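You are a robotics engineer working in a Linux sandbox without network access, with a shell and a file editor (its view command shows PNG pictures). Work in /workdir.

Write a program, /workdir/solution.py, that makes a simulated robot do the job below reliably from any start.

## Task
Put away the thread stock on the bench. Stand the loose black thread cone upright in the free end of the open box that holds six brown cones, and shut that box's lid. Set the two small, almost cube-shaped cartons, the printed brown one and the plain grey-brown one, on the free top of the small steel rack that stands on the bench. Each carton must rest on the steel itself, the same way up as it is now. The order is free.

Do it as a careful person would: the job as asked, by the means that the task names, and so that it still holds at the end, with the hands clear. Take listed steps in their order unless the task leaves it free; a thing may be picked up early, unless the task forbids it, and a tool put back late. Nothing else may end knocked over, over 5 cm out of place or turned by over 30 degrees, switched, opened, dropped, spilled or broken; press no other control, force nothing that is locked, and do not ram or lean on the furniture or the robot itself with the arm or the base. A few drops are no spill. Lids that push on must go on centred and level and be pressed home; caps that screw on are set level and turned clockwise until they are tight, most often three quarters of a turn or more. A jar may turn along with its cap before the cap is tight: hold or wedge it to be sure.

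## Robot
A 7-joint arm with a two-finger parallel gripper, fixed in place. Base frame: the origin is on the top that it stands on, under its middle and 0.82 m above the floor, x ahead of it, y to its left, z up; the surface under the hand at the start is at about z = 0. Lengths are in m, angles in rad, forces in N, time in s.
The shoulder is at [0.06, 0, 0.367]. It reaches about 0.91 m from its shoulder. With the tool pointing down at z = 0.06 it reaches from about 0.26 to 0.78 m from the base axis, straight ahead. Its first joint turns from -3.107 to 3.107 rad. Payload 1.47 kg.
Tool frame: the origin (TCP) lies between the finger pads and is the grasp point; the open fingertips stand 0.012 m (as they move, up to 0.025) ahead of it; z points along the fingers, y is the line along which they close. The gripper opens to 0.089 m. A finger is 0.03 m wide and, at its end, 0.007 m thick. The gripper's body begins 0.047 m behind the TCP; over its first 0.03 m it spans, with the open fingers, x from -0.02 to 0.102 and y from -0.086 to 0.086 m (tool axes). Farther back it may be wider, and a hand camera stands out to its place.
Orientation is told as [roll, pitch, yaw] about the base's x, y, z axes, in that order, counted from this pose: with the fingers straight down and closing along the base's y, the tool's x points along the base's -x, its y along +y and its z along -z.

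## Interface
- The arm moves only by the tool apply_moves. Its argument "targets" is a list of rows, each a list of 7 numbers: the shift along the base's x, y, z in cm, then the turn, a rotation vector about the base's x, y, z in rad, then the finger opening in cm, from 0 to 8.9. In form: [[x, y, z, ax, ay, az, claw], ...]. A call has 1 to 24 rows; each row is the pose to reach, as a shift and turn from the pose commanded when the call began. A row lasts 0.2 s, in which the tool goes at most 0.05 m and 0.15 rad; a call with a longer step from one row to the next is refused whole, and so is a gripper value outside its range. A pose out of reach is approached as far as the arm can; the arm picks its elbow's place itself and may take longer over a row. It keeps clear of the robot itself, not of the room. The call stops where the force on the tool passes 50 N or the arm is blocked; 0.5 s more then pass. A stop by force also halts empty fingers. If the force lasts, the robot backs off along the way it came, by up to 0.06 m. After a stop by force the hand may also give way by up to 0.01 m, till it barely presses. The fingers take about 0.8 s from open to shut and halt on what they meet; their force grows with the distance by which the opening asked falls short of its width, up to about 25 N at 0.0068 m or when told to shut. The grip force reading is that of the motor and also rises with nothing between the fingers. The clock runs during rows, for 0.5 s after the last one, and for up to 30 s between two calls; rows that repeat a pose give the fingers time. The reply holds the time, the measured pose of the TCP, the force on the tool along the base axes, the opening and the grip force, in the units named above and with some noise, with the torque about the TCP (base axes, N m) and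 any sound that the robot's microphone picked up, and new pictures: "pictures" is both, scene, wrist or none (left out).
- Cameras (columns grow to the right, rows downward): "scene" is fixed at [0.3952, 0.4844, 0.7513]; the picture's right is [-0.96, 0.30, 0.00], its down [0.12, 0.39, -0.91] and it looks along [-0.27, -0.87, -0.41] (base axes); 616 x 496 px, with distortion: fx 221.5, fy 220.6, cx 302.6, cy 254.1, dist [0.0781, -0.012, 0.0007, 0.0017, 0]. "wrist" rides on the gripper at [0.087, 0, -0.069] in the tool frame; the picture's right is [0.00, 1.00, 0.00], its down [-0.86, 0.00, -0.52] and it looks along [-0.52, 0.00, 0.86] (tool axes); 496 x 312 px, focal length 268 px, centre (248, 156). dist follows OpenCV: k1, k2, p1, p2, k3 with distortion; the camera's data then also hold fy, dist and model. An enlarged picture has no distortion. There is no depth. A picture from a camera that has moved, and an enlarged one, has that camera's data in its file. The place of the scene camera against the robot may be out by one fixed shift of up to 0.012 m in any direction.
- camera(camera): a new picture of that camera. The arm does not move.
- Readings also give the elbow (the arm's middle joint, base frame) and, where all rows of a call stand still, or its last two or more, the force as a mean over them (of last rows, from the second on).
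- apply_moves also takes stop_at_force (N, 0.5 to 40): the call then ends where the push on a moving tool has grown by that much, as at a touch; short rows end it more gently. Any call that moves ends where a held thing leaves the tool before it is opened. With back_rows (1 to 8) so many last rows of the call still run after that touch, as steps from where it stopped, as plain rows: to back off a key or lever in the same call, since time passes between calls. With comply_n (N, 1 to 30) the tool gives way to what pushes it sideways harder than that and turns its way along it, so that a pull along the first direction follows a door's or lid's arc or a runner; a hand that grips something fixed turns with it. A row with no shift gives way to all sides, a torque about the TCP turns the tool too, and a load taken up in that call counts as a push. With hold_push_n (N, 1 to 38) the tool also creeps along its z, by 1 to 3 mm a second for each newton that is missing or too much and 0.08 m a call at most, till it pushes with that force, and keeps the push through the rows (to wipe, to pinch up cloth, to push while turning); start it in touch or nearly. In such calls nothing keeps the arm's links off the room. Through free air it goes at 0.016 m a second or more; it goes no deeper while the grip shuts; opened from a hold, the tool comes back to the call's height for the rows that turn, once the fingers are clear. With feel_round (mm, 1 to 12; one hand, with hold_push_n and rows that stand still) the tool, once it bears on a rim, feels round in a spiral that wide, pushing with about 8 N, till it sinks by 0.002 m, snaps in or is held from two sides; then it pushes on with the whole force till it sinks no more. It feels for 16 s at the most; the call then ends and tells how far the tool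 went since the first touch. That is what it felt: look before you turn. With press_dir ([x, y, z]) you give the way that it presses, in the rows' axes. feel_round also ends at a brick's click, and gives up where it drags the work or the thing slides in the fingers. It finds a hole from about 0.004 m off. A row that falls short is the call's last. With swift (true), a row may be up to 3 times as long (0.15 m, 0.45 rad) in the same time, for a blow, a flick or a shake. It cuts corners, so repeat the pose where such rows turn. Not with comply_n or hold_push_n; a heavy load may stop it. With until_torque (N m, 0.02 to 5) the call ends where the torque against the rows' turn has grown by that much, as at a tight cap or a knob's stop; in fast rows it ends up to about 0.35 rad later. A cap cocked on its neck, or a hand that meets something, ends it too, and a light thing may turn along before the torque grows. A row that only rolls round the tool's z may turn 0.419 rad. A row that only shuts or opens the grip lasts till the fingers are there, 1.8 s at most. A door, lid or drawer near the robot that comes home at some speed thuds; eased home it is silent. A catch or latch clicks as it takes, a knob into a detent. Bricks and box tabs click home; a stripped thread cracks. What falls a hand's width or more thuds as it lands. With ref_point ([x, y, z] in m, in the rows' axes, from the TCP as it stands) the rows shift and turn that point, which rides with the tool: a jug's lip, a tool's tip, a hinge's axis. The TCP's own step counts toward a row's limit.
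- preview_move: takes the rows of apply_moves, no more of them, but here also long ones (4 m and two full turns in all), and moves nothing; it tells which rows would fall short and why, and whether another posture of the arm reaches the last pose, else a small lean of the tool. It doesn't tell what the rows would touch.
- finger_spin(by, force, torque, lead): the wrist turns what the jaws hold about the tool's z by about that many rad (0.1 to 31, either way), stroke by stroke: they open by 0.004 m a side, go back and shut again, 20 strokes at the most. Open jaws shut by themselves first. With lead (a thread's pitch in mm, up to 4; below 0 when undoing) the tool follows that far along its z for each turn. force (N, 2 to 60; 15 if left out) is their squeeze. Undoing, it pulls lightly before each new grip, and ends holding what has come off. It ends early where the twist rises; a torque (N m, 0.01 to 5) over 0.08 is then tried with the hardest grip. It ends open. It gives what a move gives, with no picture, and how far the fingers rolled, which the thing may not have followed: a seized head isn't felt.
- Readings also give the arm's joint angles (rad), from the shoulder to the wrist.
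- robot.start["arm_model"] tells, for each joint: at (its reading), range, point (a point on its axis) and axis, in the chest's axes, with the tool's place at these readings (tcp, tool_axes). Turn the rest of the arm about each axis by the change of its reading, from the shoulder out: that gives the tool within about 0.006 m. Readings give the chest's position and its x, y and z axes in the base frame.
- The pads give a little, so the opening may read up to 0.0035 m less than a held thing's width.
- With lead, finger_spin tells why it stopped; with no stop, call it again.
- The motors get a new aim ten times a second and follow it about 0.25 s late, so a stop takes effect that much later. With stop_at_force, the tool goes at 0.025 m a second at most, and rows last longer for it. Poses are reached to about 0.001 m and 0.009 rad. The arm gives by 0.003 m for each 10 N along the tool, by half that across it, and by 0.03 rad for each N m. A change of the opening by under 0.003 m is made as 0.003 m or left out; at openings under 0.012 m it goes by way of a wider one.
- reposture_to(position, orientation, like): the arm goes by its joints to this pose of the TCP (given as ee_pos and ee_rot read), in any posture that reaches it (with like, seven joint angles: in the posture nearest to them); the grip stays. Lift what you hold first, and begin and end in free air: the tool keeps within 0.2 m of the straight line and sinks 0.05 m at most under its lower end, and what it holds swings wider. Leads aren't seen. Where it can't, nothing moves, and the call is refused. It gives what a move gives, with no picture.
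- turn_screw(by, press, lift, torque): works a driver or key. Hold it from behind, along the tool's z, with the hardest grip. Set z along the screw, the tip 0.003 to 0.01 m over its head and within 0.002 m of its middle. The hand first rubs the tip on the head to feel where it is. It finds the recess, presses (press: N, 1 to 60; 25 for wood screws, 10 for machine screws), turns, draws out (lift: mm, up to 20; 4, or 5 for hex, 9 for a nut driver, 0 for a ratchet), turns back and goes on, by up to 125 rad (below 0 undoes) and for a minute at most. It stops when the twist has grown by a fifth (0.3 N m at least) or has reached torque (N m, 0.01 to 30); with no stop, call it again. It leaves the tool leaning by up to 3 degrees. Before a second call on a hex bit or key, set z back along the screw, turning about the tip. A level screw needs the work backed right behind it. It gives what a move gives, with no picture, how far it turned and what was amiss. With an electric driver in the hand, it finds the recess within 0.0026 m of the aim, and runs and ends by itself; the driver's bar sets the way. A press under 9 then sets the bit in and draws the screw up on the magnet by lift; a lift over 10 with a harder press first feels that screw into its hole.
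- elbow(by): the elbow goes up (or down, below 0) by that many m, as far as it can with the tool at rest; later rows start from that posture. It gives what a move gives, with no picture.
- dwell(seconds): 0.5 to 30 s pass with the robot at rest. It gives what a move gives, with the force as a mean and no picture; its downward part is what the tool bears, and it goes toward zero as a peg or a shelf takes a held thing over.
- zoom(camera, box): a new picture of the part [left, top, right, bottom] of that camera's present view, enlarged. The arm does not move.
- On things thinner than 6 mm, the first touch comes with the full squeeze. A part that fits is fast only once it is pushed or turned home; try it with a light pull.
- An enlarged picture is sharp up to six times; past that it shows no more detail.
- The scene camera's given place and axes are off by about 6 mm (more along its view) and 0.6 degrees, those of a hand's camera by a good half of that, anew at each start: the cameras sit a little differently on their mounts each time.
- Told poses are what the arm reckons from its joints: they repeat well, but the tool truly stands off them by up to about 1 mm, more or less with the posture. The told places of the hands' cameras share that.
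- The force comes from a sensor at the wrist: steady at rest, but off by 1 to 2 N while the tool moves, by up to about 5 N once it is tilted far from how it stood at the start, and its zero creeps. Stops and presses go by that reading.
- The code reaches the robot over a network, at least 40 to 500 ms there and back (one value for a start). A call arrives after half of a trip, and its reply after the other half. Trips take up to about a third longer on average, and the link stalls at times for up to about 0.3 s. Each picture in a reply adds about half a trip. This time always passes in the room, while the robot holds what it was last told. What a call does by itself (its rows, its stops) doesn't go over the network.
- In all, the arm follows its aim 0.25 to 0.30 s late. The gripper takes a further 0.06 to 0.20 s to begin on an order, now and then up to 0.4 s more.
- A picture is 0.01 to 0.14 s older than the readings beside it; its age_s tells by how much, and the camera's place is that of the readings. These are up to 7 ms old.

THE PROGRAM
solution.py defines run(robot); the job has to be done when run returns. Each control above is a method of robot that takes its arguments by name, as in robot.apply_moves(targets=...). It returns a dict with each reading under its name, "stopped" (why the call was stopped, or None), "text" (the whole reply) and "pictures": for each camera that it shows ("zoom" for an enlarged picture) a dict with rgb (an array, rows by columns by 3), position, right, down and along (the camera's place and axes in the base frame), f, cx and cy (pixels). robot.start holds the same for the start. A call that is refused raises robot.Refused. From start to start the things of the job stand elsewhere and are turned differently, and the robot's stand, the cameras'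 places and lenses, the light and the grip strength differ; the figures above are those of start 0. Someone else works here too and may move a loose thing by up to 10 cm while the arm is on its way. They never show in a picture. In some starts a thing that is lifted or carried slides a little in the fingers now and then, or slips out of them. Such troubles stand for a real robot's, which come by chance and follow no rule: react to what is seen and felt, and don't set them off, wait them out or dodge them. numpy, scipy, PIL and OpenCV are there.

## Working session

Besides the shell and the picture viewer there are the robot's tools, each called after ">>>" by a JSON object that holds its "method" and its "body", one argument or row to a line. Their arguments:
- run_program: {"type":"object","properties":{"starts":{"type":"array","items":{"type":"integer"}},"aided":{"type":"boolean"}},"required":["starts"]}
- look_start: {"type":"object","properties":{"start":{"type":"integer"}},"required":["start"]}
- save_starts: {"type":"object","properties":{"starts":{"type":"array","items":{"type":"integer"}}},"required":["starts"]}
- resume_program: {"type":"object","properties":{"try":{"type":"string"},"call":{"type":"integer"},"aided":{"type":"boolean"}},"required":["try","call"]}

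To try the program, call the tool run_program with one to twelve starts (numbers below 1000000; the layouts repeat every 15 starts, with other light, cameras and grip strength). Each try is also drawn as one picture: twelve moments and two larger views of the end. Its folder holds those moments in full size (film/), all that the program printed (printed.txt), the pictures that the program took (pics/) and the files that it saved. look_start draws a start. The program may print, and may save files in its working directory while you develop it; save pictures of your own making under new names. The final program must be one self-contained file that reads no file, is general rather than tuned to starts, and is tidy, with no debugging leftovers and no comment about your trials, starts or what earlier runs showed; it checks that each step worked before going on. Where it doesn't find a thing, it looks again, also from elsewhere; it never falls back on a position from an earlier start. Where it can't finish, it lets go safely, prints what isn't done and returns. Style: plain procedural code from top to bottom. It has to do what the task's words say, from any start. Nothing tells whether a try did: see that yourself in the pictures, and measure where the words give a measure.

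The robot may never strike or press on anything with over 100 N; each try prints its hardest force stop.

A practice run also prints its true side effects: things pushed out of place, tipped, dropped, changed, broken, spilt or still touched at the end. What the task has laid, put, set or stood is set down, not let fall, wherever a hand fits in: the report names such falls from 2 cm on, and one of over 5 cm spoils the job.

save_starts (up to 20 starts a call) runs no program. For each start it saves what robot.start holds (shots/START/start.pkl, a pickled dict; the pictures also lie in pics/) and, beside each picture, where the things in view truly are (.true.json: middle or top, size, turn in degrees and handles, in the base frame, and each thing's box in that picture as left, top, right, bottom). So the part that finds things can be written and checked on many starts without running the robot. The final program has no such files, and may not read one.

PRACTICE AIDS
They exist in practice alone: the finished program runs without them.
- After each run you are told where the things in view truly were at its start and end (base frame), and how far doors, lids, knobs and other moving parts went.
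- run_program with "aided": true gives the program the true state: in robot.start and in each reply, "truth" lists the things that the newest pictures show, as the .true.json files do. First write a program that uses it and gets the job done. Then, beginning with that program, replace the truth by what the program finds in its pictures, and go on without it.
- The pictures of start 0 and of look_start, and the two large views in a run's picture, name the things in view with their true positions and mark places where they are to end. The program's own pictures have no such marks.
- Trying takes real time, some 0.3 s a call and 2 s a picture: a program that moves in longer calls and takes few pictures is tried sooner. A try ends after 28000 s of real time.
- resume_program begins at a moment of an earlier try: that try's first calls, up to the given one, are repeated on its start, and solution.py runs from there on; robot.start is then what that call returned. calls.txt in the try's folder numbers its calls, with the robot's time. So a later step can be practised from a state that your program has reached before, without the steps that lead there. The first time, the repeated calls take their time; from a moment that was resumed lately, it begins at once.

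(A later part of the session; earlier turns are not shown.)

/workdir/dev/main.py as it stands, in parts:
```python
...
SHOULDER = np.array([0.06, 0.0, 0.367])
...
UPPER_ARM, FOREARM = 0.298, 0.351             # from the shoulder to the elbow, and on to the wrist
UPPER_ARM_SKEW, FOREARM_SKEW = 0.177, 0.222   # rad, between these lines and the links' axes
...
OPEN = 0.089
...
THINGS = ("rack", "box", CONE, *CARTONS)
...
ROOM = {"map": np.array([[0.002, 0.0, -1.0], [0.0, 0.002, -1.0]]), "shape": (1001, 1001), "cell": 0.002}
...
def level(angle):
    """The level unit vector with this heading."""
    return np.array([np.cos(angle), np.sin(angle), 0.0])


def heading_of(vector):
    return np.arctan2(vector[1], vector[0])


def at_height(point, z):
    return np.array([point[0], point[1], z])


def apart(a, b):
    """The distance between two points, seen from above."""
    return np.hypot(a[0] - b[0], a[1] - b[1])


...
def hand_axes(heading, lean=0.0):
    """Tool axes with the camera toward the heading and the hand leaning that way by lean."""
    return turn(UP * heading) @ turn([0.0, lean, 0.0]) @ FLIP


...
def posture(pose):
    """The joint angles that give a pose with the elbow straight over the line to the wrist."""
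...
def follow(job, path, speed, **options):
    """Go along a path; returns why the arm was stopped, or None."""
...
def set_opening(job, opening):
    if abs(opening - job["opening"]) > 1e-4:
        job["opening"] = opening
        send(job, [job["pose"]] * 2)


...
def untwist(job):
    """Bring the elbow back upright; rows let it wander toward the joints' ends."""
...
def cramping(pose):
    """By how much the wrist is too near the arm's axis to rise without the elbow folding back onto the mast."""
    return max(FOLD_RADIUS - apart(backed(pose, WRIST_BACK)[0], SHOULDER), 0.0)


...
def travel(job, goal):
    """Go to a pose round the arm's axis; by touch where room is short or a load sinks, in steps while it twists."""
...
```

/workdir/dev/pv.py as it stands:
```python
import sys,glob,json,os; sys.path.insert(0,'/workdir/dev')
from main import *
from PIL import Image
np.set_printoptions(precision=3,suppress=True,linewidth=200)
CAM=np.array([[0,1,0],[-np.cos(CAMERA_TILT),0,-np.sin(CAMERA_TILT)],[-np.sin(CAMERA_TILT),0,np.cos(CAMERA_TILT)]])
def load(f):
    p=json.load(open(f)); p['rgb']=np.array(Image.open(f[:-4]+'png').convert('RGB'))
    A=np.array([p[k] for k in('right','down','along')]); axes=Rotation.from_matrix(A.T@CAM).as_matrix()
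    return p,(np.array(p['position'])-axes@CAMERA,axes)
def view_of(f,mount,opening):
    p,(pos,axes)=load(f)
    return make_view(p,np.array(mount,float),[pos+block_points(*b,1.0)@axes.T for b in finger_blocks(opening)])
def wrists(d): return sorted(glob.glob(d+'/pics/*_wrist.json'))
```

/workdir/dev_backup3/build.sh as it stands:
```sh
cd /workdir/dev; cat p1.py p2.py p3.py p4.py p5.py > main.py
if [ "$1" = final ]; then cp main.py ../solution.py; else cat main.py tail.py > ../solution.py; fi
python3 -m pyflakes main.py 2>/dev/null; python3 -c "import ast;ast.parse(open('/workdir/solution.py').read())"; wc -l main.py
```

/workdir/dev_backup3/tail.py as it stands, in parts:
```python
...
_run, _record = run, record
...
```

```bash
cd /workdir; cat > dev/d32.py <<'E'
from pv import *
d=sys.argv[1]; lo=int(sys.argv[2])
for f in wrists(d):
    n=int(os.path.basename(f)[:3])
    if n<lo: continue
    p,pose=load(f); print(n,pose[0],'head',round(np.degrees(heading_of(pose[1][:,0]))),'z',pose[1][:,2].round(2),'J',posture(pose).round(2),'cramp',round(cramping(pose),3))
E
python3 dev/d32.py runs/033_start106 150; cat runs/033_start106/pics/000_scene.json | head -c 400; echo; awk '{printf "%s:%s:%s ", $1,$2,substr($4,1,3)}' runs/033_start106/calls.txt | cut -c1700-
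```

```text
156 [ 0.462 -0.26   0.22 ] head 60 z [-0.06 -0.09 -0.99] J [-0.53  0.17  0.    2.16 -0.13  0.82 -1.49] cramp 0.0
166 [ 0.531 -0.238  0.253] head 90 z [ 0. -0. -1.] J [-0.46  0.27  0.    1.93  0.    0.95 -2.04] cramp 0.0
168 [ 0.472 -0.237  0.253] head 90 z [ 0. -0. -1.] J [-0.52  0.1   0.    2.14  0.    0.89 -2.09] cramp 0.0
172 [ 0.197 -0.233  0.225] head 95 z [-0. -0. -1.] J [-1.04 -0.57  0.    2.87 -0.    0.84 -2.7 ] cramp 0.031
174 [ 0.197 -0.234  0.15 ] head 96 z [ 0.01 -0.   -1.  ] J [-1.04 -0.29  0.    2.95  0.01  0.48 -2.72] cramp 0.03
190 [ 0.171 -0.527  0.463] head 179 z [ 0.  0. -1.] J [-1.36  0.23  0.    1.36  0.    1.55  1.78] cramp 0.0
211 [ 0.05  -0.294  0.421] head 171 z [-0.4   0.18 -0.9 ] J [-1.31 -0.43  0.    2.2  -0.34  1.67  2.04] cramp 0.0
214 [ 0.126 -0.287  0.421] head -175 z [-0.43  0.06 -0.9 ] J [-1.05 -0.44  0.    2.2  -0.35  1.66  2.04] cramp 0.0
216 [ 0.2   -0.259  0.421] head -159 z [-0.43 -0.05 -0.9 ] J [-0.79 -0.43  0.    2.2  -0.34  1.66  2.04] cramp 0.0
218 [ 0.205 -0.356  0.422] head -160 z [-0.46  0.07 -0.89] J [-0.96 -0.08  0.    1.86 -0.34  1.69  1.91] cramp 0.0
220 [ 0.131 -0.377  0.423] head -172 z [-0.43  0.16 -0.89] J [-1.16 -0.08  0.    1.86 -0.34  1.69  1.88] cramp 0.0
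223 [ 0.055 -0.383  0.422] head 177 z [-0.4   0.24 -0.89] J [-1.36 -0.08  0.    1.86 -0.34  1.69  1.91] cramp 0.0
235 [ 0.01  -0.289  0.401] head 163 z [-0.36  0.25 -0.9 ] J [-1.46 -0.42  0.    2.24 -0.33  1.63  2.04] cramp 0.0
237 [ 0.126 -0.287  0.401] head -175 z [-0.43  0.07 -0.9 ] J [-1.06 -0.43  0.    2.26 -0.35  1.61  2.07] cramp 0.0
240 [ 0.232 -0.236  0.401] head -151 z [-0.42 -0.09 -0.9 ] J [-0.65 -0.43  0.    2.25 -0.34  1.62  2.04] cramp 0.0
242 [ 0.24  -0.338  0.402] head -154 z [-0.47  0.03 -0.88] J [-0.86 -0.07  0.    1.91 -0.34  1.65  1.91] cramp 0.0
246 [ 0.13  -0.376  0.402] head -172 z [-0.43  0.16 -0.89] J [-1.17 -0.08  0.    1.92 -0.34  1.64  1.91] cramp 0.0
266 [ 0.029 -0.292  0.421] head 167 z [-0.38  0.21 -0.9 ] J [-1.39 -0.43  0.    2.19 -0.34  1.67  2.04] cramp 0.0
268 [ 0.125 -0.288  0.42 ] head -175 z [-0.43  0.07 -0.9 ] J [-1.05 -0.43  0.    2.2  -0.35  1.66  2.04] cramp 0.0
271 [ 0.216 -0.249  0.421] head -155 z [-0.43 -0.07 -0.9 ] J [-0.72 -0.43  0.    2.19 -0.34  1.67  2.04] cramp 0.0
273 [ 0.222 -0.347  0.422] head -157 z [-0.46  0.05 -0.89] J [-0.91 -0.08  0.    1.86 -0.34  1.7   1.91] cramp 0.0
277 [ 0.131 -0.377  0.421] head -172 z [-0.43  0.16 -0.89] J [-1.16 -0.08  0.    1.87 -0.34  1.69  1.88] cramp 0.0
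280 [ 0.035 -0.382  0.423] head 174 z [-0.37  0.26 -0.89] J [-1.41 -0.08  0.    1.87 -0.34  1.69  1.88] cramp 0.0
286 [ 0.072 -0.228  0.207] head 91 z [ 0.    0.2  -0.98] J [-1.53 -0.5   0.    2.85  0.01  0.99 -3.12] cramp 0.023
289 [ 0.073 -0.214  0.133] head 89 z [-0.    0.2  -0.98] J [-1.52 -0.28  0.    2.97  0.01  0.66 -3.09] cramp 0.036
305 [ 0.175 -0.406  0.448] head -1 z [ 0.19  0.   -0.98] J [-1.4  -0.22  0.    1.95  0.19  1.39 -1.41] cramp 0.0
{"position": [0.403, 0.483, 0.5939], "right": [-0.9843, -0.1763, 0.0], "down": [-0.0462, 0.2579, -0.9651], "along": [0.1701, -0.95, -0.262], "f": 279.4, "cx": 302.6, "cy": 254.1, "fy": 278.3, "dist": [0.0781, -0.012, 0.0007, 0.0017, 0], "model": "radial", "age_s": 0.088}
34:310.9:app 135:311.7:app 136:315.4:app 137:318.2:app 138:319.0:app 139:320.9:app 140:321.7:app 141:329.1:app 142:332.1:app 143:333.0:app 144:338.0:app 145:338.8:app 146:344.2:app 147:345.6:app 148:348.3:app 149:350.3:app 150:353.9:app 151:358.9:app 152:363.7:app 153:365.2:app 154:370.2:app 155:371.5:app 156:372.7:app 157:375.5:app 158:377.3:app 159:378.2:app 160:383.0:app 161:387.6:app 162:392.6:app 163:394.9:app 164:396.1:app 165:398.5:app 166:399.9:app 167:401.1:app 168:402.9:app 169:404.1:app 170:406.4:app 171:407.4:app 172:409.3:app 173:410.5:app 174:416.5:app 175:418.2:app 176:422.4:app 177:423.9:rep 178:424.8:app 179:426.8:app 180:427.9:rep 181:428.8:app 182:430.8:app 183:431.6:app 184:433.7:app 185:434.5:app 186:436.4:app 187:437.2:app 188:439.1:app 189:439.9:app 190:446.2:app 191:451.0:app 192:452.4:rep 193:457.5:app 194:459.6:app 195:464.6:app 196:466.7:app 197:468.8:app 198:473.6:app 199:475.3:rep 200:476.1:app 201:478.4:app 202:479.2:app 203:481.4:app 204:482.7:rep 205:483.6:app 206:485.5:app 207:486.3:app 208:488.4:app 209:489.4:rep 210:490.3:app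 211:496.4:app 212:498.1:app 213:503.2:app 214:507.8:app 215:509.2:rep 216:510.3:app 217:511.1:app 218:512.0:app 219:514.4:app 220:516.5:app 221:519.9:app 222:520.9:rep 223:525.9:app 224:529.3:app 225:530.9:rep 226:532.2:rep 227:533.0:app 228:535.1:app 229:535.9:app 230:537.9:app 231:539.2:rep 232:540.0:app 233:542.1:app 234:542.9:app 235:545.0:app 236:546.0:rep 237:546.9:app 238:548.9:app 239:549.9:rep 240:550.8:app 241:557.3:app 242:562.7:app 243:567.8:app 244:570.5:app 245:571.3:app 246:576.2:app 247:577.0:app 248:581.7:app 249:583.1:app 250:586.0:app 251:588.4:app 252:591.8:app 253:593.2:rep 254:594.8:rep 255:598.7:app 256:600.1:app 257:605.1:app 258:606.3:app 259:607.7:app 260:610.4:app 261:612.2:app 262:613.0:app 263:615.3:app 
```

```bash
cd /workdir; cat dev/rackslip.py | head -60; cat > solution.py <<'E'
def run(robot):
    s = robot.start
    print({k: s[k] for k in ("t", "ee_pos", "ee_rot", "joint angles", "elbow", "grip_width", "stopped")})
E
```

```text
def _run(robot):
    scene = dict.fromkeys(THINGS) | {"other cones": [], "bare spots": [], "clutter": np.zeros(ROOM["shape"], np.float32)}
    job = {"robot": robot, "scene": scene, "opening": 0.0705, "mount": np.zeros(6), "held": None,
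           "surveys": 0, "last seen": {}, "way back": [], "grasp tried": [], "failed poses": []}
    record(job, robot.start)
    A=np.array
    scene["rack"]={'top': A([ 0.0652, -0.4914,  0.27  ]), 'angle': -1.5707963, 'front': A([0.,  1., 0.]), 'open_way': A([ 1.,  0., 0.])}
    scene["box"]={'top': A([ 0.4307, -0.2697,  0.097 ]), 'angle': 0.0, 'free_way': A([-1., 0, 0]), 'free_span': (0.022, 0.126), 'front': A([0, 1., 0]), 'lid': 0.0}
    scene[CONE]={'top':A([0.357,-0.27,0.086])}
    job["last seen"]["printed brown carton"]=A([0.0736,-0.5303,0.388]); survey(job); look_again(job,("printed brown carton",),1)
    for name in CARTONS:
        print(persist(job, name, shelve_carton, name))
```

>>> {"method": "resume_program", "body": {
  "try": "033_start106",
  "call": 162
}}

```text
start 106: the program ran to its end; ended at 393 s after 0 calls; force stops 0; side effects: none; picture: runs/035_start106/film.png
truly, at the start (base frame, m): thread cone middle [0.6, -0.12, 0.042], turned 90.0 degrees; rack box 4 top [0.53, -0.27, 0.003], turned 90.0 degrees; lid middle [0.53, -0.337, 0.154], turned to 105.0 degrees (shut 0.0, open 130.0); Sitarvik thread box middle [0.196, -0.233, 0.05], turned 5.0 degrees; bench rack shelf top [0.162, -0.49, 0.27], turned 90.0 degrees; grey thread box middle [0.072, -0.22, 0.043], turned 90.0 degrees; thread cone middle [-0.014, -0.39, 0.318], turned -143.0 degrees; lid middle [0.004, -0.49, 0.366], turned to -0.0 degrees (shut 0.0, open 130.0); Sitarvik box of orange thread middle [0.009, -0.49, 0.318], turned -180.0 degrees
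truly, at the end (base frame, m): lid middle [0.53, -0.265, 0.096], turned to -0.0 degrees (shut 0.0, open 130.0); Sitarvik thread box middle [0.169, -0.528, 0.32], turned 89.0 degrees; bench rack shelf top [0.162, -0.49, 0.27], turned 90.0 degrees; grey thread box middle [0.072, -0.22, 0.043], turned 90.0 degrees; thread cone middle [-0.051, -0.19, 0.057], turned 130.0 degrees; lid middle [-0.15, -0.215, 0.116], turned to -0.0 degrees (shut 0.0, open 130.0); Sitarvik box of orange thread middle [0.009, -0.49, 0.318], turned -180.0 degrees; lid middle [0.004, -0.49, 0.366], turned to -0.0 degrees (shut 0.0, open 130.0); Tajuleem box of red thread middle [-0.15, -0.22, 0.057], turned 93.0 degrees; Sitarvik box of blue thread middle [-0.21, -0.49, 0.318], turned -180.0 degrees; lid middle [-0.215, -0.49, 0.366], turned to -0.0 degrees (shut 0.0, open 130.0); Sitarvik box of green thread middle [-0.185, -0.49, 0.048], turned -180.0 degrees
truly, parts that move: lid turns from 0 (shut) to 130 (open) degrees: 105 at the start, -0 to 105 on the way, -0 at the end; lid turns from 0 (shut) to 130 (open) degrees: -0 at the start, -0 to -0 on the way, -0 at the end; lid turns from 0 (shut) to 130 (open) degrees: -0 at the start, -0 to -0 on the way, -0 at the end; lid turns from 0 (shut) to 130 (open) degrees: 105 at the start, -0 to 105 on the way, -0 at the end; lid turns from 0 (shut) to 130 (open) degrees: -0 at the start, -0 to -0 on the way, -0 at the end; lid turns from 0 (shut) to 130 (open) degrees: -0 at the start, -0 to -0 on the way, -0 at the end
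{'t': 392.6, 'ee_pos': [0.0724, -0.2177, 0.2695], 'ee_rot': [0.007, -0.127, 1.597], 'joint angles': [-1.538, -0.766, 0.026, 2.82, 0.014, 1.215, 0.017], 'elbow': [0.056, 0.1651, 0.614], 'grip_width': 0.088, 'stopped': None}
```

```bash
cd /workdir; cat dev/d25.py; cat dev/d20.py; grep -h "plan_carton " runs/034_start10[16]/log.txt | cut -c1-200; for d in runs/03[23]_*; do echo -n "$d "; python3 -c "
import json;print(json.load(open('$d/pics/000_scene.json'))['position'])"; done
```

```text
import sys; sys.path.insert(0,'dev')
from mc import *
def fold(p):
    J=posture(p); return -UPPER_ARM*np.sin(J[1]+UPPER_ARM_SKEW)
def nominal(s):
    base=scene_of(s); base['box']['lid']=0.0; base[CONE]=None
    order=easier_first({'scene':base,'failed poses':[]})
    for k in (0,1):
        sc=copy.deepcopy(base)
        if k: sc[order[0]]={'top':sc['rack']['top']+sc['rack']['front']*RACK_SLOTS[0]+UP*0.095,'angle':sc['rack']['angle']+np.pi/2}
        yield order[k],{'scene':sc,'failed poses':[]}
n=int(sys.argv[1])
for s in map(int,sys.argv[2:]):
    for i,(name,job) in enumerate(list(nominal(s))+list(samples(s,'carton',n))):
        r,grasp,side,ret=plan_carton(job,name)
        if r<HOPELESS: continue
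        c=job['scene'][name]; kind=CARTONS[name]; pts=carton_points(c,kind['size'],kind['height'])
        way=way_out(grasp,side,ret); job['pose']=way[-1]; job['opening']=kind['size'][1]-0.005
        job['held']={'name':name,'points':in_hand(grasp,np.vstack([pts,pts-UP*SLIDE])),'grasp':grasp}
        cr=cramping(job['pose']); t=time.time(); w=plan_way_aside(job) if cr>0.015 else []; dt=time.time()-t
        P=between([job['pose']]+w) if w else []
        if w: job['pose']=w[-1]
        job['reading']={'joint angles':posture(job['pose'])}
        place,_=plan_carton_place(job,name)
        try: legs=route(job,shifted(place,UP*(SLIDE+0.025)))
        except Setback as e: print('NO WAY',c['top']); continue
        f1=max([fold(p) for p in P]+[0]); f2=max(fold(p) for l,_ in legs for p in l)
        if i<2 or (cr>0.015 and not w) or max(f1,f2)>0.16:
            print(s,'nom' if i<2 else '   ',name[:5],c['top'][:2].round(3),f'lean {lean_of(grasp):.1f} cr {cr:.3f}',(w[-1][0].round(2) if w else None),f'{dt:.1f}s fold {f1:.3f} {f2:.3f}',[m for _,m in legs],flush=True)
import glob,re,ast,json,sys
import numpy as np
sys.path.insert(0,'dev')
from d19 import elbow,seg
for d in sorted(glob.glob('runs/0*')):
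    try: cam=np.array(json.load(open(d+'/pics/000_scene.json'))['position']); L=open(d+'/log.txt').read().split('\n')
    except Exception: continue
    for l in L:
        m=re.match(r'  \[(\d+)\] t=\S+ pos=(\[.*?\]).*J=(\[.*?\])',l)
        if m and 'blocked' in l:
            J=ast.literal_eval(m[3]); e=elbow(J)
            print(d[5:],m[1],'cam',cam.round(2),'pos',m[2],'J',J[:4],'elbow',e.round(3),re.search(r'\(.*?\)',l.split('blocked')[1])[0] if '(' in l.split('blocked')[1] else '')
> plan_carton (1.0s) ('printed brown carton', np.float64(0.0104), '[ 0.1596 -0.2188  0.075 ] head=-93 lean=-0.00 J=[-0.01  0.07  0.5 ]', array([ 0.,  0., -0.]), array([ 0.,  0., -0.]))
> plan_carton (2.6s) ('plain grey carton', np.float64(-0.002), '[ 0.0394 -0.2195  0.06  ] head=-89 lean=-0.00 J=[-0.01 -0.05 -0.1 ]', array([ 0.,  0., -0.]), array([ 0.,  0., -0.]))
> plan_carton (1.1s) ('printed brown carton', np.float64(0.0104), '[ 0.1596 -0.2188  0.075 ] head=-93 lean=-0.00 J=[-0.01  0.07  0.5 ]', array([ 0.,  0., -0.]), array([ 0.,  0., -0.]))
> plan_carton (2.5s) ('plain grey carton', np.float64(0.0024), '[ 0.0394 -0.2195  0.06  ] head=-89 lean=-0.00 J=[-0.01 -0.05 -0.1 ]', array([ 0.,  0., -0.]), array([ 0.,  0., -0.]))
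> plan_carton (1.2s) ('plain grey carton', np.float64(0.0064), '[ 0.0373 -0.2172  0.06  ] head=-90 lean=-0.00 J=[ 0.   -0.05 -0.1 ]', array([ 0.,  0., -0.]), array([ 0.,  0., -0.]))
> plan_carton (1.3s) ('printed brown carton', np.float64(0.0108), '[ 0.1952 -0.233   0.075 ] head=95 lean=-0.00 J=[-0.01  0.11 -2.7 ]', array([ 0.,  0., -0.]), array([ 0.,  0., -0.]))
> plan_carton (2.8s) ('plain grey carton', np.float64(-0.0023), '[ 0.0719 -0.2178  0.06  ] head=-88 lean=-0.00 J=[ 0.   -0.05  0.03]', array([ 0.,  0., -0.]), array([ 0.,  0., -0.]))
> plan_carton (1.2s) ('printed brown carton', np.float64(0.0108), '[ 0.1952 -0.233   0.075 ] head=95 lean=-0.00 J=[-0.01  0.11 -2.7 ]', array([ 0.,  0., -0.]), array([ 0.,  0., -0.]))
> plan_carton (2.6s) ('plain grey carton', np.float64(0.0021), '[ 0.0719 -0.2178  0.06  ] head=-88 lean=-0.00 J=[ 0.   -0.05  0.03]', array([ 0.,  0., -0.]), array([ 0.,  0., -0.]))
> plan_carton (3.3s) ('plain grey carton', np.float64(-0.0125), '[ 0.0627 -0.2582  0.06  ] head=-89 lean=-0.00 J=[0.   0.02 0.  ]', array([ 0.0003,  0.04  , -0.    ]), array([ 0.,  0., -0.]))
> plan_carton (3.4s) ('plain grey carton', np.float64(-0.0124), '[ 0.0638 -0.2586  0.06  ] head=-92 lean=-0.00 J=[-0.02  0.02  0.05]', array([ 0.0003,  0.04  , -0.    ]), array([ 0.,  0., -0.]))
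> plan_carton (3.5s) ('plain grey carton', np.float64(-0.0124), '[ 0.063  -0.2584  0.06  ] head=-89 lean=-0.00 J=[0.   0.02 0.  ]', array([ 0.0003,  0.04  , -0.    ]), array([ 0.,  0., -0.]))
> plan_carton (4.5s) ('plain grey carton', np.float64(-0.0126), '[ 0.0626 -0.2578  0.06  ] head=-90 lean=-0.00 J=[0.01 0.02 0.  ]', array([ 0.0003,  0.04  , -0.    ]), array([ 0.,  0., -0.]))
> plan_carton (3.6s) ('plain grey carton', np.float64(-0.0124), '[ 0.0628 -0.2586  0.06  ] head=-90 lean=-0.00 J=[0.02 0.02 0.  ]', array([ 0.0003,  0.04  , -0.    ]), array([ 0.,  0., -0.]))
> plan_carton (3.5s) ('plain grey carton', np.float64(-0.0125), '[ 0.0641 -0.258   0.06  ] head=-91 lean=-0.00 J=[0.01 0.02 0.03]', array([ 0.0003,  0.04  , -0.    ]), array([ 0.,  0., -0.]))
> plan_carton (3.2s) ('plain grey carton', np.float64(-0.0107), '[ 0.0648 -0.2684  0.06  ] head=88 lean=-0.00 J=[ 0.    0.03 -3.09]', array([ 0.,  0., -0.]), array([ 0.,  0., -0.]))
runs/032_start43 [0.3964, 0.4858, 0.7484]
runs/032_start72 [0.3962, 0.4837, 0.5923]
runs/032_start75 [0.3974, 0.4847, 0.5898]
runs/032_start76 [0.3994, 0.4837, 0.5914]
runs/032_start77 [0.4024, 0.4854, 0.7486]
runs/032_start78 [0.0585, 0.6425, 0.7447]
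runs/032_start79 [0.3927, 0.6401, 0.7455]
runs/032_start80 [0.4059, 0.4852, 0.7506]
runs/032_start81 [0.0551, 0.6411, 0.7439]
runs/032_start82 [0.2293, 0.6375, 0.5898]
runs/032_start83 [0.3958, 0.4835, 0.5934]
runs/032_start84 [0.392, 0.4857, 0.5915]
runs/033_start100 [0.4014, 0.485, 0.7489]
runs/033_start101 [0.3972, 0.4856, 0.7483]
runs/033_start102 [0.4006, 0.4832, 0.5923]
runs/033_start103 [0.3935, 0.6344, 0.7529]
runs/033_start104 [0.4008, 0.4829, 0.5937]
runs/033_start105 [0.3947, 0.4843, 0.592]
runs/033_start106 [0.403, 0.483, 0.5939]
runs/033_start107 [0.4014, 0.6347, 0.7495]
runs/033_start108 [0.3938, 0.4937, 0.743]
runs/033_start109 [0.3911, 0.4922, 0.7451]
runs/033_start110 [0.3983, 0.4849, 0.7491]
runs/033_start112 [0.2195, 0.4852, 0.5885]
```

```bash
cd /workdir; python3 dev/d32.py runs/033_start101 190; awk '{printf "%s:%s:%s ", $1,$2,substr($4,1,3)}' runs/033_start101/calls.txt | cut -c2400-; cat dev/d19.py | head -30; python3 dev/d20.py | tail -40
```

```text
192 [ 0.501 -0.143  0.464] head -116 z [-0.12 -0.41 -0.9 ] J [-0.09 -0.02  0.    1.72 -0.43  1.54  1.94] cramp 0.0
203 [ 0.546 -0.123  0.218] head -60 z [ 0. -0. -1.] J [-0.25  0.24  0.    2.07 -0.01  0.83  0.81] cramp 0.0
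205 [ 0.547 -0.124  0.138] head -60 z [ 0. -0. -1.] J [-0.25  0.4   0.    2.11 -0.01  0.63  0.81] cramp 0.0
213 [ 0.404 -0.274  0.22 ] head 60 z [-0. -0. -1.] J [-0.67  0.05  0.    2.31  0.    0.78 -1.73] cramp 0.0
222 [ 0.406 -0.27   0.22 ] head 60 z [-0. -0. -1.] J [-0.66  0.05  0.    2.31 -0.01  0.78 -1.7 ] cramp 0.0
231 [ 0.479 -0.239  0.252] head 90 z [ 0.  0. -1.] J [-0.52  0.13  0.    2.11  0.01  0.9  -2.09] cramp 0.0
234 [ 0.419 -0.239  0.253] head 90 z [ 0.  0. -1.] J [-0.59 -0.03  0.    2.3  -0.    0.87 -2.15] cramp 0.0
239 [ 0.16  -0.219  0.225] head -93 z [ 0.    0.01 -1.  ] J [-1.14 -0.71  0.    2.95  0.01  0.91  0.47] cramp 0.059
241 [ 0.159 -0.218  0.15 ] head -94 z [ 0.    0.01 -1.  ] J [-1.15 -0.42  0.    3.05 -0.    0.52  0.5 ] cramp 0.06
251 [ 0.136 -0.286  0.421] head -172 z [-0.43  0.04 -0.9 ] J [-1.02 -0.44  0.    2.2  -0.35  1.65  2.04] cramp 0.0
254 [ 0.227 -0.246  0.42 ] head -154 z [-0.41 -0.12 -0.9 ] J [-0.67 -0.45  0.    2.22 -0.36  1.63  2.04] cramp 0.0
257 [ 0.297 -0.177  0.421] head -134 z [-0.36 -0.24 -0.9 ] J [-0.35 -0.44  0.    2.21 -0.35  1.65  2.04] cramp 0.0
259 [ 0.338 -0.266  0.422] head -136 z [-0.44 -0.13 -0.89] J [-0.54 -0.08  0.    1.87 -0.35  1.68  1.91] cramp 0.0
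261 [ 0.264 -0.328  0.422] head -150 z [-0.45 -0.03 -0.89] J [-0.79 -0.09  0.    1.88 -0.35  1.66  1.91] cramp 0.0
263 [ 0.175 -0.367  0.422] head -165 z [-0.44  0.09 -0.89] J [-1.04 -0.09  0.    1.87 -0.34  1.68  1.91] cramp 0.0
271 [ 0.166 -0.261  0.224] head 86 z [-0.01 -0.1  -1.  ] J [-1.15 -0.58  0.    2.91 -0.06  0.73 -2.62] cramp 0.039
273 [ 0.167 -0.271  0.15 ] head 87 z [ 0.   -0.11 -0.99] J [-1.19 -0.27  0.    2.96 -0.11  0.35 -2.62] cramp 0.033
286 [ 0.143 -0.289  0.438] head -172 z [-0.42 -0.03 -0.9 ] J [-0.98 -0.46  0.    2.19 -0.38  1.65  2.04] cramp 0.0
288 [ 0.217 -0.259  0.438] head -158 z [-0.4  -0.14 -0.91] J [-0.72 -0.47  0.    2.19 -0.38  1.64  2.07] cramp 0.0
291 [ 0.279 -0.207  0.438] head -142 z [-0.35 -0.24 -0.91] J [-0.45 -0.47  0.    2.18 -0.37  1.65  2.07] cramp 0.0
293 [ 0.312 -0.294  0.439] head -143 z [-0.43 -0.12 -0.9 ] J [-0.63 -0.1   0.    1.85 -0.35  1.69  1.91] cramp 0.0
296 [ 0.25  -0.339  0.439] head -154 z [-0.44 -0.04 -0.9 ] J [-0.83 -0.1   0.    1.85 -0.36  1.69  1.91] cramp 0.0
299 [ 0.177 -0.37   0.439] head -165 z [-0.44  0.06 -0.9 ] J [-1.04 -0.1   0.    1.84 -0.35  1.69  1.91] cramp 0.0
305 [ 0.167 -0.256  0.224] head 86 z [-0.01 -0.1  -0.99] J [-1.15 -0.61  0.    2.92 -0.07  0.74 -2.59] cramp 0.045
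308 [ 0.168 -0.267  0.15 ] head 88 z [-0.   -0.1  -0.99] J [-1.18 -0.27  0.    2.97 -0.1   0.36 -2.62] cramp 0.035
318 [ 0.102 -0.297  0.455] head -180 z [-0.42  0.05 -0.91] J [-1.12 -0.45  0.    2.13 -0.37  1.7   2.02] cramp 0.0
322 [ 0.215 -0.262  0.454] head -158 z [-0.4  -0.14 -0.91] J [-0.72 -0.46  0.    2.14 -0.38  1.68  2.04] cramp 0.0
324 [ 0.303 -0.177  0.454] head -134 z [-0.32 -0.27 -0.91] J [-0.32 -0.45  0.    2.13 -0.37  1.7   2.02] cramp 0.0
326 [ 0.338 -0.271  0.455] head -138 z [-0.42 -0.16 -0.89] J [-0.53 -0.1   0.    1.8  -0.37  1.73  1.88] cramp 0.0
328 [ 0.247 -0.342  0.455] head -155 z [-0.44 -0.04 -0.9 ] J [-0.83 -0.1   0.    1.8  -0.36  1.72  1.88] cramp 0.0
331 [ 0.138 -0.381  0.455] head -172 z [-0.43  0.1  -0.9 ] J [-1.13 -0.09  0.    1.79 -0.36  1.73  1.88] cramp 0.0
338 [ 0.168 -0.262  0.224] head 85 z [-0.01 -0.1  -1.  ] J [-1.16 -0.58  0.    2.9  -0.07  0.73 -2.59] cramp 0.038
340 [ 0.168 -0.272  0.149] head 87 z [-0.01 -0.1  -0.99] J [-1.18 -0.26  0.    2.95 -0.11  0.35 -2.59] cramp 0.031
352 [ 0.127 -0.53   0.464] head -1 z [-0.1   0.   -0.99] J [-1.4   0.23  0.    1.36 -0.1   1.57 -1.39] cramp 0.0
357 [ 0.038 -0.219  0.21 ] head -88 z [ 0.    0.01 -1.  ] J [-1.67 -0.77  0.    3.03  0.    0.9  -0.13] cramp 0.077
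359 [ 0.039 -0.219  0.135] head -90 z [-0. -0. -1.] J [-1.66 -0.44  0.    3.12  0.02  0.45 -0.1 ] cramp 0.08
370 [-0.016 -0.284  0.442] head 158 z [-0.34  0.27 -0.9 ] J [-1.54 -0.42  0.    2.13 -0.34  1.72  2.02] cramp 0.0
372 [ 0.081 -0.294  0.442] head 177 z [-0.41  0.14 -0.9 ] J [-1.21 -0.42  0.    2.13 -0.34  1.72  2.02] cramp 0.0
375 [ 0.176 -0.269  0.442] head -164 z [-0.44 -0.   -0.9 ] J [-0.86 -0.43  0.    2.13 -0.35  1.73  2.02] cramp 0.0
377 [ 0.166 -0.367  0.444] head -165 z [-0.45  0.13 -0.88] J [-1.06 -0.07  0.    1.79 -0.34  1.76  1.86] cramp 0.0
380 [ 0.072 -0.382  0.444] head 180 z [-0.4   0.23 -0.89] J [-1.32 -0.07  0.    1.8  -0.34  1.75  1.88] cramp 0.0
382 [-0.023 -0.373  0.444] head 166 z [-0.32  0.33 -0.89] J [-1.56 -0.07  0.    1.79 -0.34  1.77  1.86] cramp 0.0
404 [-0.017 -0.284  0.421] head 158 z [-0.34  0.26 -0.9 ] J [-1.54 -0.43  0.    2.2  -0.34  1.66  2.02] cramp 0.0
406 [ 0.078 -0.295  0.42 ] head 176 z [-0.41  0.13 -0.9 ] J [-1.22 -0.43  0.    2.2  -0.35  1.65  2.04] cramp 0.0
409 [ 0.174 -0.271  0.421] head -164 z [-0.43 -0.01 -0.9 ] J [-0.88 -0.43  0.    2.2  -0.34  1.66  2.04] cramp 0.0
411 [ 0.164 -0.37   0.422] head -166 z [-0.44  0.12 -0.89] J [-1.07 -0.08  0.    1.86 -0.34  1.69  1.88] cramp 0.0
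414 [ 0.068 -0.384  0.421] head 179 z [-0.4   0.21 -0.89] J [-1.32 -0.09  0.    1.88 -0.35  1.68  1.88] cramp 0.0
417 [-0.025 -0.375  0.422] head 165 z [-0.33  0.31 -0.89] J [-1.57 -0.08  0.    1.86 -0.34  1.69  1.88] cramp 0.0
424 [ 0.036 -0.235  0.21 ] head 92 z [-0.    0.1  -0.99] J [-1.66 -0.58  0.    2.9  -0.02  0.92  3.04] cramp 0.038
427 [ 0.038 -0.229  0.134] head 91 z [-0.   0.1 -1. ] J [-1.66 -0.31  0.    3.   -0.04  0.54  3.06] cramp 0.046
448 [ 0.112 -0.407  0.449] head -1 z [ 0.09  0.   -1.  ] J [-1.49 -0.23  0.    1.94  0.09  1.43 -1.49] cramp 0.0
9:app 184:437.9:app 185:440.2:app 186:441.3:app 187:445.8:app 188:447.8:app 189:450.1:app 190:454.6:app 191:459.9:app 192:463.8:app 193:466.8:app 194:467.9:app 195:470.1:app 196:471.2:app 197:478.6:app 198:484.3:app 199:486.9:app 200:488.4:app 201:494.0:app 202:495.2:app 203:500.9:app 204:503.3:app 205:505.9:app 206:508.4:app 207:510.2:rep 208:512.9:app 209:514.0:app 210:516.5:app 211:518.0:rep 212:519.2:app 213:521.6:app 214:522.8:app 215:525.2:app 216:526.3:app 217:528.8:app 218:529.9:app 219:532.4:app 220:533.4:app 221:540.4:app 222:546.1:app 223:550.4:app 224:552.1:rep 225:553.6:rep 226:555.2:app 227:556.4:app 228:562.2:app 229:563.2:app 230:568.9:app 231:571.2:app 232:573.8:app 233:579.3:app 234:580.3:app 235:582.6:app 236:588.3:app 237:592.8:app 238:594.5:rep 239:596.3:rep 240:597.8:rep 241:598.9:app 242:601.4:app 243:602.5:app 244:604.9:app 245:606.3:rep 246:607.4:app 247:609.9:app 248:611.0:app 249:613.2:app 250:614.3:app 251:616.5:app 252:618.0:rep 253:619.1:app 254:625.7:app 255:631.4:app 256:635.8:app 257:637.5:rep 258:639.4:app 259:640.4:app 260:646.0:app 261:647.1:app 262:652.4:app 263:654.7:app 264:657.0:app 265:662.3:app 266:664.7:app 267:670.4:app 268:675.1:app 269:676.9:rep 270:678.7:rep 271:679.8:app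 272:682.2:app 273:683.7:rep 274:684.8:app 275:687.4:app 276:688.6:app 277:691.0:app 278:692.1:app 279:694.5:app 280:695.6:app 281:698.0:app 282:699.3:rep 283:700.4:app 284:707.3:app 285:713.0:app 286:717.5:app 287:719.2:rep 288:720.9:app 289:722.0:app 290:727.5:app 291:728.6:app 292:734.3:app 293:736.0:app 294:738.9:app 295:741.4:app 296:745.2:app 297:749.3:app 298:755.0:app 299:756.7:app 300:759.7:app 301:761.6:app 302:762.7:app 303:767.7:app 304:772.2:app 305:777.5:app 306:781.9:app 307:782.9:app 308:787.9:app 309:789.0:app 310:794.2:app 311:796.0:app 312:798.2:app 313:803.0:app 314:805.3:app 315:811.1:app 316:814.6:app 317:819.5:app 318:821.4:rep 319:822.4:app 320:824.8:app 321:826.1:app 322:828.5:app 323:830.1:rep 324:831.2:app 325:833.6:app 326:834.8:app 327:837.3:app 328:838.7:rep 329:839.8:app 330:842.2:app 331:843.4:app 332:850.2:app 333:855.8:app 334:861.1:app 335:863.1:app 336:865.0:app 337:867.5:app 338:868.9:app 339:870.6:app 340:872.5:app 341:874.0:app 342:875.8:app 343:877.3:app 344:879.4:app 345:880.9:app 346:884.2:app 347:886.7:app 348:892.2:app 349:897.3:app 350:899.0:rep 351:900.1:app 352:902.6:app 353:903.7:app 354:906.2:app 355:907.7:rep 356:908.8:app 357:911.4:app 358:912.5:app 359:914.9:app 360:916.3:rep 361:917.5:app 362:919.9:app 363:921.2:rep 364:922.3:app 365:929.2:app 366:930.9:rep 367:932.7:app 368:934.0:rep 369:937.1:app 370:939.5:app 371:940.6:app 372:945.9:app 373:947.0:app 374:952.3:app 375:954.0:app 376:956.9:app 377:960.0:app 378:963.8:app 379:965.1:rep 380:968.0:app 381:969.9:rep 382:971.6:rep 383:976.9:app 384:980.2:app 385:981.9:rep 386:983.7:rep 387:985.2:app 388:990.5:app 389:992.1:app 390:993.8:app 391:996.7:app 392:998.8:app 393:999.9:app 394:1002.6:app 
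import glob,re,ast,json,sys
import numpy as np
def elbow(J):
    a=J[1]; 
    # shoulder frame: upper arm 0.293 along the axis, 0.0525 offset turned by J3
    ax=np.array([np.sin(a)*np.cos(J[0]),np.sin(a)*np.sin(J[0]),np.cos(a)])
    fw=np.array([np.cos(a)*np.cos(J[0]),np.cos(a)*np.sin(J[0]),-np.sin(a)]); lf=np.cross(ax,fw)
    return np.array([0.06,0,0.367])+0.293*ax+0.0525*(np.cos(J[2])*fw+np.sin(J[2])*lf)
def seg(p,a,b):
    t=np.clip((p-a)@(b-a)/((b-a)@(b-a)),0,1); return np.linalg.norm(p-a-t*(b-a))
if __name__=='__main__':
  for d in sorted(glob.glob('runs/01[189]*')+glob.glob('runs/02[2-9]*')):
    try: cam=np.array(json.load(open(d+'/pics/000_scene.json'))['position']); L=open(d+'/log.txt').read().split('\n')
    except Exception: continue
    best=(9,);bp=(9,);bl=0
    for l in L:
        m=re.match(r'  \[(\d+)\] t=.*J=(\[.*?\])',l)
        if m:
            J=ast.literal_eval(m[2]); e=elbow(J)
            best=min(best,(round(seg(e,np.array([-0.09,0.17,cam[2]]),cam),3),int(m[1]),e.round(2).tolist()))
            bp=min(bp,(round(np.hypot(e[0]+0.09,e[1]-0.17),3),int(m[1])))
            bl+='blocked' in l
    print(d[5:],cam.round(2),'boom',best,'pole',bp,'BLOCKED' if bl else '')
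015_start31 132 cam [0.4  0.48 0.59] pos [0.6004, -0.0582, 0.0528] J [-0.049, 1.323, -0.134, 2.072] elbow [ 0.356 -0.022  0.388] (hand on something outside)
023_start60 208 cam [0.4  0.48 0.59] pos [0.036, -0.2187, 0.2934] J [-1.585, -0.932, -0.08, 2.847] elbow [0.059 0.204 0.584] (arm near the robot's body)
023_start60 209 cam [0.4  0.48 0.59] pos [0.0357, -0.2185, 0.2951] J [-1.585, -0.934, -0.08, 2.843] elbow [0.059 0.204 0.583] (arm near the robot's body)
023_start60 211 cam [0.4  0.48 0.59] pos [0.0357, -0.2183, 0.2953] J [-1.583, -0.934, -0.082, 2.843] elbow [0.058 0.204 0.583] (arm near the robot's body)
023_start60 212 cam [0.4  0.48 0.59] pos [0.0357, -0.2181, 0.2953] J [-1.583, -0.935, -0.082, 2.843] elbow [0.058 0.205 0.583] (arm near the robot's body)
023_start60 213 cam [0.4  0.48 0.59] pos [0.0357, -0.2183, 0.2958] J [-1.581, -0.937, -0.082, 2.843] elbow [0.058 0.205 0.583] (forearm on the robot's body)
023_start60 214 cam [0.4  0.48 0.59] pos [0.0352, -0.2185, 0.2977] J [-1.581, -0.939, -0.082, 2.838] elbow [0.058 0.206 0.582] (forearm on the robot's body)
023_start60 215 cam [0.4  0.48 0.59] pos [0.0347, -0.2186, 0.2982] J [-1.583, -0.939, -0.084, 2.836] elbow [0.058 0.206 0.582] (forearm on the robot's body)
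023_start60 216 cam [0.4  0.48 0.59] pos [0.034, -0.2175, 0.3021] J [-1.583, -0.941, -0.084, 2.824] elbow [0.058 0.206 0.582] (forearm on the robot's body)
023_start60 217 cam [0.4  0.48 0.59] pos [0.0335, -0.2172, 0.3019] J [-1.583, -0.939, -0.086, 2.824] elbow [0.058 0.206 0.582] (forearm on the robot's body)
023_start60 218 cam [0.4  0.48 0.59] pos [0.0325, -0.2167, 0.3238] J [-1.58, -0.948, -0.082, 2.766] elbow [0.058 0.207 0.58 ] (forearm on the robot's body)
023_start62 162 cam [0.39 0.49 0.75] pos [0.0448, -0.3015, 0.3221] J [-1.492, -0.59, -0.108, 2.583] elbow [0.045 0.119 0.64 ] (arm near the robot's body)
025_start43 151 cam [0.4  0.49 0.75] pos [0.199, -0.2222, 0.3338] J [-0.993, -0.759, -0.009, 2.653] elbow [-0.03   0.137  0.616] (arm near the robot's body)
025_start43 189 cam [0.4  0.49 0.75] pos [0.1995, -0.2229, 0.3314] J [-0.963, -0.759, -0.033, 2.662] elbow [-0.035  0.133  0.616] (arm near the robot's body)
025_start43 190 cam [0.4  0.49 0.75] pos [0.1994, -0.2227, 0.3319] J [-0.963, -0.761, -0.033, 2.66] elbow [-0.035  0.134  0.615] (arm near the robot's body)
025_start60 144 cam [0.4  0.48 0.59] pos [0.1633, -0.2203, 0.3156] J [-1.445, -0.866, 0.264, 2.74] elbow [0.05  0.191 0.595] (arm near the robot's body)
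025_start60 145 cam [0.4  0.48 0.59] pos [0.1628, -0.22, 0.3145] J [-1.445, -0.864, 0.264, 2.74] elbow [0.05  0.19  0.596] (arm near the robot's body)
025_start60 146 cam [0.4  0.48 0.59] pos [0.1628, -0.2199, 0.3146] J [-1.445, -0.866, 0.264, 2.74] elbow [0.05  0.191 0.595] (arm near the robot's body)
026_start43 222 cam [0.4  0.49 0.75] pos [0.0354, -0.2821, 0.3604] J [-1.492, -0.621, -0.134, 2.478] elbow [0.043 0.127 0.636] (arm near the robot's body)
```

>>> {"method": "resume_program", "body": {
  "try": "033_start101",
  "call": 335
}}

```text
start 101: the program ran to its end; ended at 861 s after 0 calls; force stops 0; side effects: grey thread box was let fall 3 cm into its place; picture: runs/036_start101/film.png
truly, at the start (base frame, m): thread cone middle [0.55, -0.12, 0.042], turned 90.0 degrees; rack box 4 top [0.48, -0.27, 0.003], turned 90.0 degrees; lid middle [0.48, -0.337, 0.154], turned to 105.0 degrees (shut 0.0, open 130.0); Sitarvik thread box middle [0.161, -0.218, 0.05], turned 176.0 degrees; bench rack shelf top [0.112, -0.49, 0.27], turned 90.0 degrees; grey thread box middle [0.04, -0.22, 0.043], turned 90.0 degrees; lid middle [-0.046, -0.49, 0.366], turned to -0.0 degrees (shut 0.0, open 130.0); Sitarvik box of orange thread middle [-0.041, -0.49, 0.318], turned -180.0 degrees; lid middle [-0.265, -0.49, 0.366], turned to -0.0 degrees (shut 0.0, open 130.0); Sitarvik box of blue thread middle [-0.26, -0.49, 0.318], turned -180.0 degrees
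truly, at the end (base frame, m): lid middle [0.48, -0.265, 0.096], turned to -0.0 degrees (shut 0.0, open 130.0); Sitarvik thread box middle [0.127, -0.53, 0.32], turned 90.0 degrees; bench rack shelf top [0.112, -0.49, 0.27], turned 90.0 degrees; grey thread box middle [0.031, -0.216, 0.043], turned 96.0 degrees; thread cone middle [-0.101, -0.19, 0.057], turned 130.0 degrees; Sitarvik box of orange thread middle [-0.041, -0.49, 0.318], turned -180.0 degrees; lid middle [-0.2, -0.215, 0.116], turned to -0.0 degrees (shut 0.0, open 130.0); lid middle [-0.046, -0.49, 0.366], turned to -0.0 degrees (shut 0.0, open 130.0); Tajuleem box of red thread middle [-0.2, -0.22, 0.057], turned 93.0 degrees; lid middle [-0.239, -0.492, 0.195], turned to -0.0 degrees (shut 0.0, open 130.0); Sitarvik box of blue thread middle [-0.26, -0.49, 0.318], turned -180.0 degrees; lid middle [-0.265, -0.49, 0.366], turned to -0.0 degrees (shut 0.0, open 130.0); stationery drawer middle [-0.03, -0.046, -0.118], slid to 0.0 (shut 0.0, open 0.32)
truly, parts that move: lid turns from 0 (shut) to 130 (open) degrees: 105 at the start, -0 to 105 on the way, -0 at the end; lid turns from 0 (shut) to 130 (open) degrees: -0 at the start, -0 to -0 on the way, -0 at the end; lid turns from 0 (shut) to 130 (open) degrees: -0 at the start, -0 to -0 on the way, -0 at the end; lid turns from 0 (shut) to 130 (open) degrees: 105 at the start, -0 to 105 on the way, -0 at the end; lid turns from 0 (shut) to 130 (open) degrees: -0 at the start, -0 to -0 on the way, -0 at the end; sample drawer slides from 0 (shut) to 320 (open) mm: 0 at the start, 0 to 0 on the way, 0 at the end; lid turns from 0 (shut) to 130 (open) degrees: -0 at the start, -0 to -0 on the way, -0 at the end; stationery drawer slides from 0 (shut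) to 320 (open) mm: 0 at the start, 0 to 0 on the way, 0 at the end
{'t': 860.9, 'ee_pos': [0.0365, -0.2205, 0.2811], 'ee_rot': [-0.014, -0.126, 1.604], 'joint angles': [-1.566, -0.766, -0.099, 2.784, -0.07, 1.25, -0.07], 'elbow': [0.0539, 0.1649, 0.614], 'grip_width': 0.0887, 'stopped': "stopped in row 3: the arm was blocked (arm near the robot's body); the commanded pose is now the measured one"}
```

```bash
cd /workdir; cat > dev/prev.py <<'E'

def fold(p):
    return -UPPER_ARM*np.sin(posture(p)[1]+UPPER_ARM_SKEW)
def run(robot):
    job = {"robot": robot, "opening": OPEN, "held": None}
    _record(job, robot.start)
    print("cam", robot.start["pictures"]["scene"]["position"])
    first=True
    for b in (-2.0,-1.8,-1.6,-1.4,-1.2,-1.0,-0.8,-0.6,-0.4):
        out=[]
        for z in (0.22,0.32):
            position, axes = job["pose"]
            poses=[(at_height(SHOULDER,0.4)+0.35*level(b),hand_axes(b))]
            poses+=[(at_height(SHOULDER,z)+r*level(b),hand_axes(b)) for r in np.arange(0.31,0.13,-0.008)]
            rows = [[*((point - position) * 100), *Rotation.from_matrix(turned @ axes.T).as_rotvec(), 8.9] for point, turned in poses]
            r=robot.preview_move(targets=np.array(rows).tolist())
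            if first: print({k:v for k,v in r.items() if k not in("pictures",)}); first=False
            import re
            m=re.search(r'[Rr]ows? (\d+)',r["text"])
            k=int(m[1])-1 if m else None
            out.append((z,k and round(apart(poses[k][0],SHOULDER),3),k and round(fold(poses[k]),3),r["text"][:0]))
        print(b,out)
E
sh dev/build.sh; cat dev/main.py dev/tail.py dev/prev.py > solution.py
```

```text
1536 main.py
```

>>> {"method": "run_program", "body": {
  "starts": [101]
}}

```text
start 101: the program ran to its end; ended at 6 s after 18 calls; force stops 0; side effects: none; picture: runs/037_start101/film.png
truly, at the start (base frame, m): thread cone middle [0.55, -0.12, 0.042], turned 90.0 degrees; rack box 4 top [0.48, -0.27, 0.003], turned 90.0 degrees; lid middle [0.48, -0.337, 0.154], turned to 105.0 degrees (shut 0.0, open 130.0); Sitarvik thread box middle [0.161, -0.218, 0.05], turned 176.0 degrees; bench rack shelf top [0.112, -0.49, 0.27], turned 90.0 degrees; grey thread box middle [0.04, -0.22, 0.043], turned 90.0 degrees; lid middle [-0.046, -0.49, 0.366], turned to -0.0 degrees (shut 0.0, open 130.0); Sitarvik box of orange thread middle [-0.041, -0.49, 0.318], turned -180.0 degrees; lid middle [-0.265, -0.49, 0.366], turned to -0.0 degrees (shut 0.0, open 130.0); Sitarvik box of blue thread middle [-0.26, -0.49, 0.318], turned -180.0 degrees
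truly, at the end (base frame, m): thread cone middle [0.55, -0.12, 0.042], turned 90.0 degrees; rack box 4 top [0.48, -0.27, 0.003], turned 90.0 degrees; lid middle [0.48, -0.337, 0.154], turned to 105.0 degrees (shut 0.0, open 130.0); Sitarvik thread box middle [0.161, -0.218, 0.05], turned 176.0 degrees; bench rack shelf top [0.112, -0.49, 0.27], turned 90.0 degrees; grey thread box middle [0.04, -0.22, 0.043], turned 90.0 degrees; lid middle [-0.046, -0.49, 0.366], turned to -0.0 degrees (shut 0.0, open 130.0); Sitarvik box of orange thread middle [-0.041, -0.49, 0.318], turned -180.0 degrees; lid middle [-0.265, -0.49, 0.366], turned to -0.0 degrees (shut 0.0, open 130.0); Sitarvik box of blue thread middle [-0.26, -0.49, 0.318], turned -180.0 degrees
truly, parts that move: lid turns from 0 (shut) to 130 (open) degrees: 105 at the start, 105 to 105 on the way, 105 at the end; lid turns from 0 (shut) to 130 (open) degrees: -0 at the start, -0 to -0 on the way, -0 at the end; lid turns from 0 (shut) to 130 (open) degrees: -0 at the start, -0 to -0 on the way, -0 at the end
cam [0.3972 0.4856 0.7483]
{'stopped': None, 'text': "would fall short: row 22, 23, 24 (row 22: the arm would meet the robot's body; short by 0.009 m and 0.0 rad; another posture of the arm reaches the last pose)", 'would fall short': "row 22, 23, 24 (row 22: the arm would meet the robot's body; short by 0.009 m and 0.0 rad; another posture of the arm reaches the last pose)"}
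-2.0 [(0.22, np.float64(0.15), np.float64(0.277), ''), (0.32, None, None, '')]
-1.8 [(0.22, np.float64(0.158), np.float64(0.268), ''), (0.32, None, None, '')]
-1.6 [(0.22, np.float64(0.15), np.float64(0.277), ''), (0.32, None, None, '')]
-1.4 [(0.22, np.float64(0.134), np.float64(0.291), ''), (0.32, None, None, '')]
-1.2 [(0.22, None, None, ''), (0.32, None, None, '')]
-1.0 [(0.22, None, None, ''), (0.32, None, None, '')]
-0.8 [(0.22, None, None, ''), (0.32, None, None, '')]
-0.6 [(0.22, None, None, ''), (0.32, None, None, '')]
-0.4 [(0.22, None, None, ''), (0.32, None, None, '')]
```

```bash
cd /workdir; cat > dev/prev.py <<'E'

def fold(p):
    return -UPPER_ARM*np.sin(posture(p)[1]+UPPER_ARM_SKEW)
def run(robot):
    global record
    record=_record
    scene = dict.fromkeys(THINGS)
    scene.update({"other cones": [], "bare spots": [], "clutter": np.zeros(ROOM["shape"], np.float32)})
    job = {"robot": robot, "scene": scene, "opening": OPEN, "mount": np.zeros(6), "held": None,
           "surveys": 0, "last seen": {}, "way back": [], "grasp tried": [], "failed poses": []}
    record(job, robot.start)
    print("cam", robot.start["pictures"]["scene"]["position"])
    set_opening(job,0.0)
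    for b in (-0.4,-0.7,-1.0,-1.3,-1.6,-1.9):
        P=lambda r,z: (at_height(SHOULDER,z)+r*level(b),hand_axes(b+np.pi/2))
        follow(job,[P(0.33,0.45)] if b<-0.5 else [],0.2) if b<-0.5 else travel(job,P(0.33,0.45))
        untwist(job); follow(job,[P(0.28,0.45),P(0.28,0.3)],0.2); untwist(job)
        line=[]
        for r in np.arange(0.27,0.165,-0.01):
            st=follow(job,[P(r,0.3)],0.05)
            J=job["reading"]["joint angles"]
            line.append(f"{fold(job['pose']):.3f}/{J[2]:.2f}"+(" STOP "+str(job["reading"]["elbow"]) if st else ""))
            if st: break
        print(b," ".join(line))
        follow(job,[P(0.28,0.3),P(0.28,0.45),P(0.33,0.45)],0.1)
E
cat dev/main.py dev/tail.py dev/prev.py > solution.py
```

```text
(no output)
```

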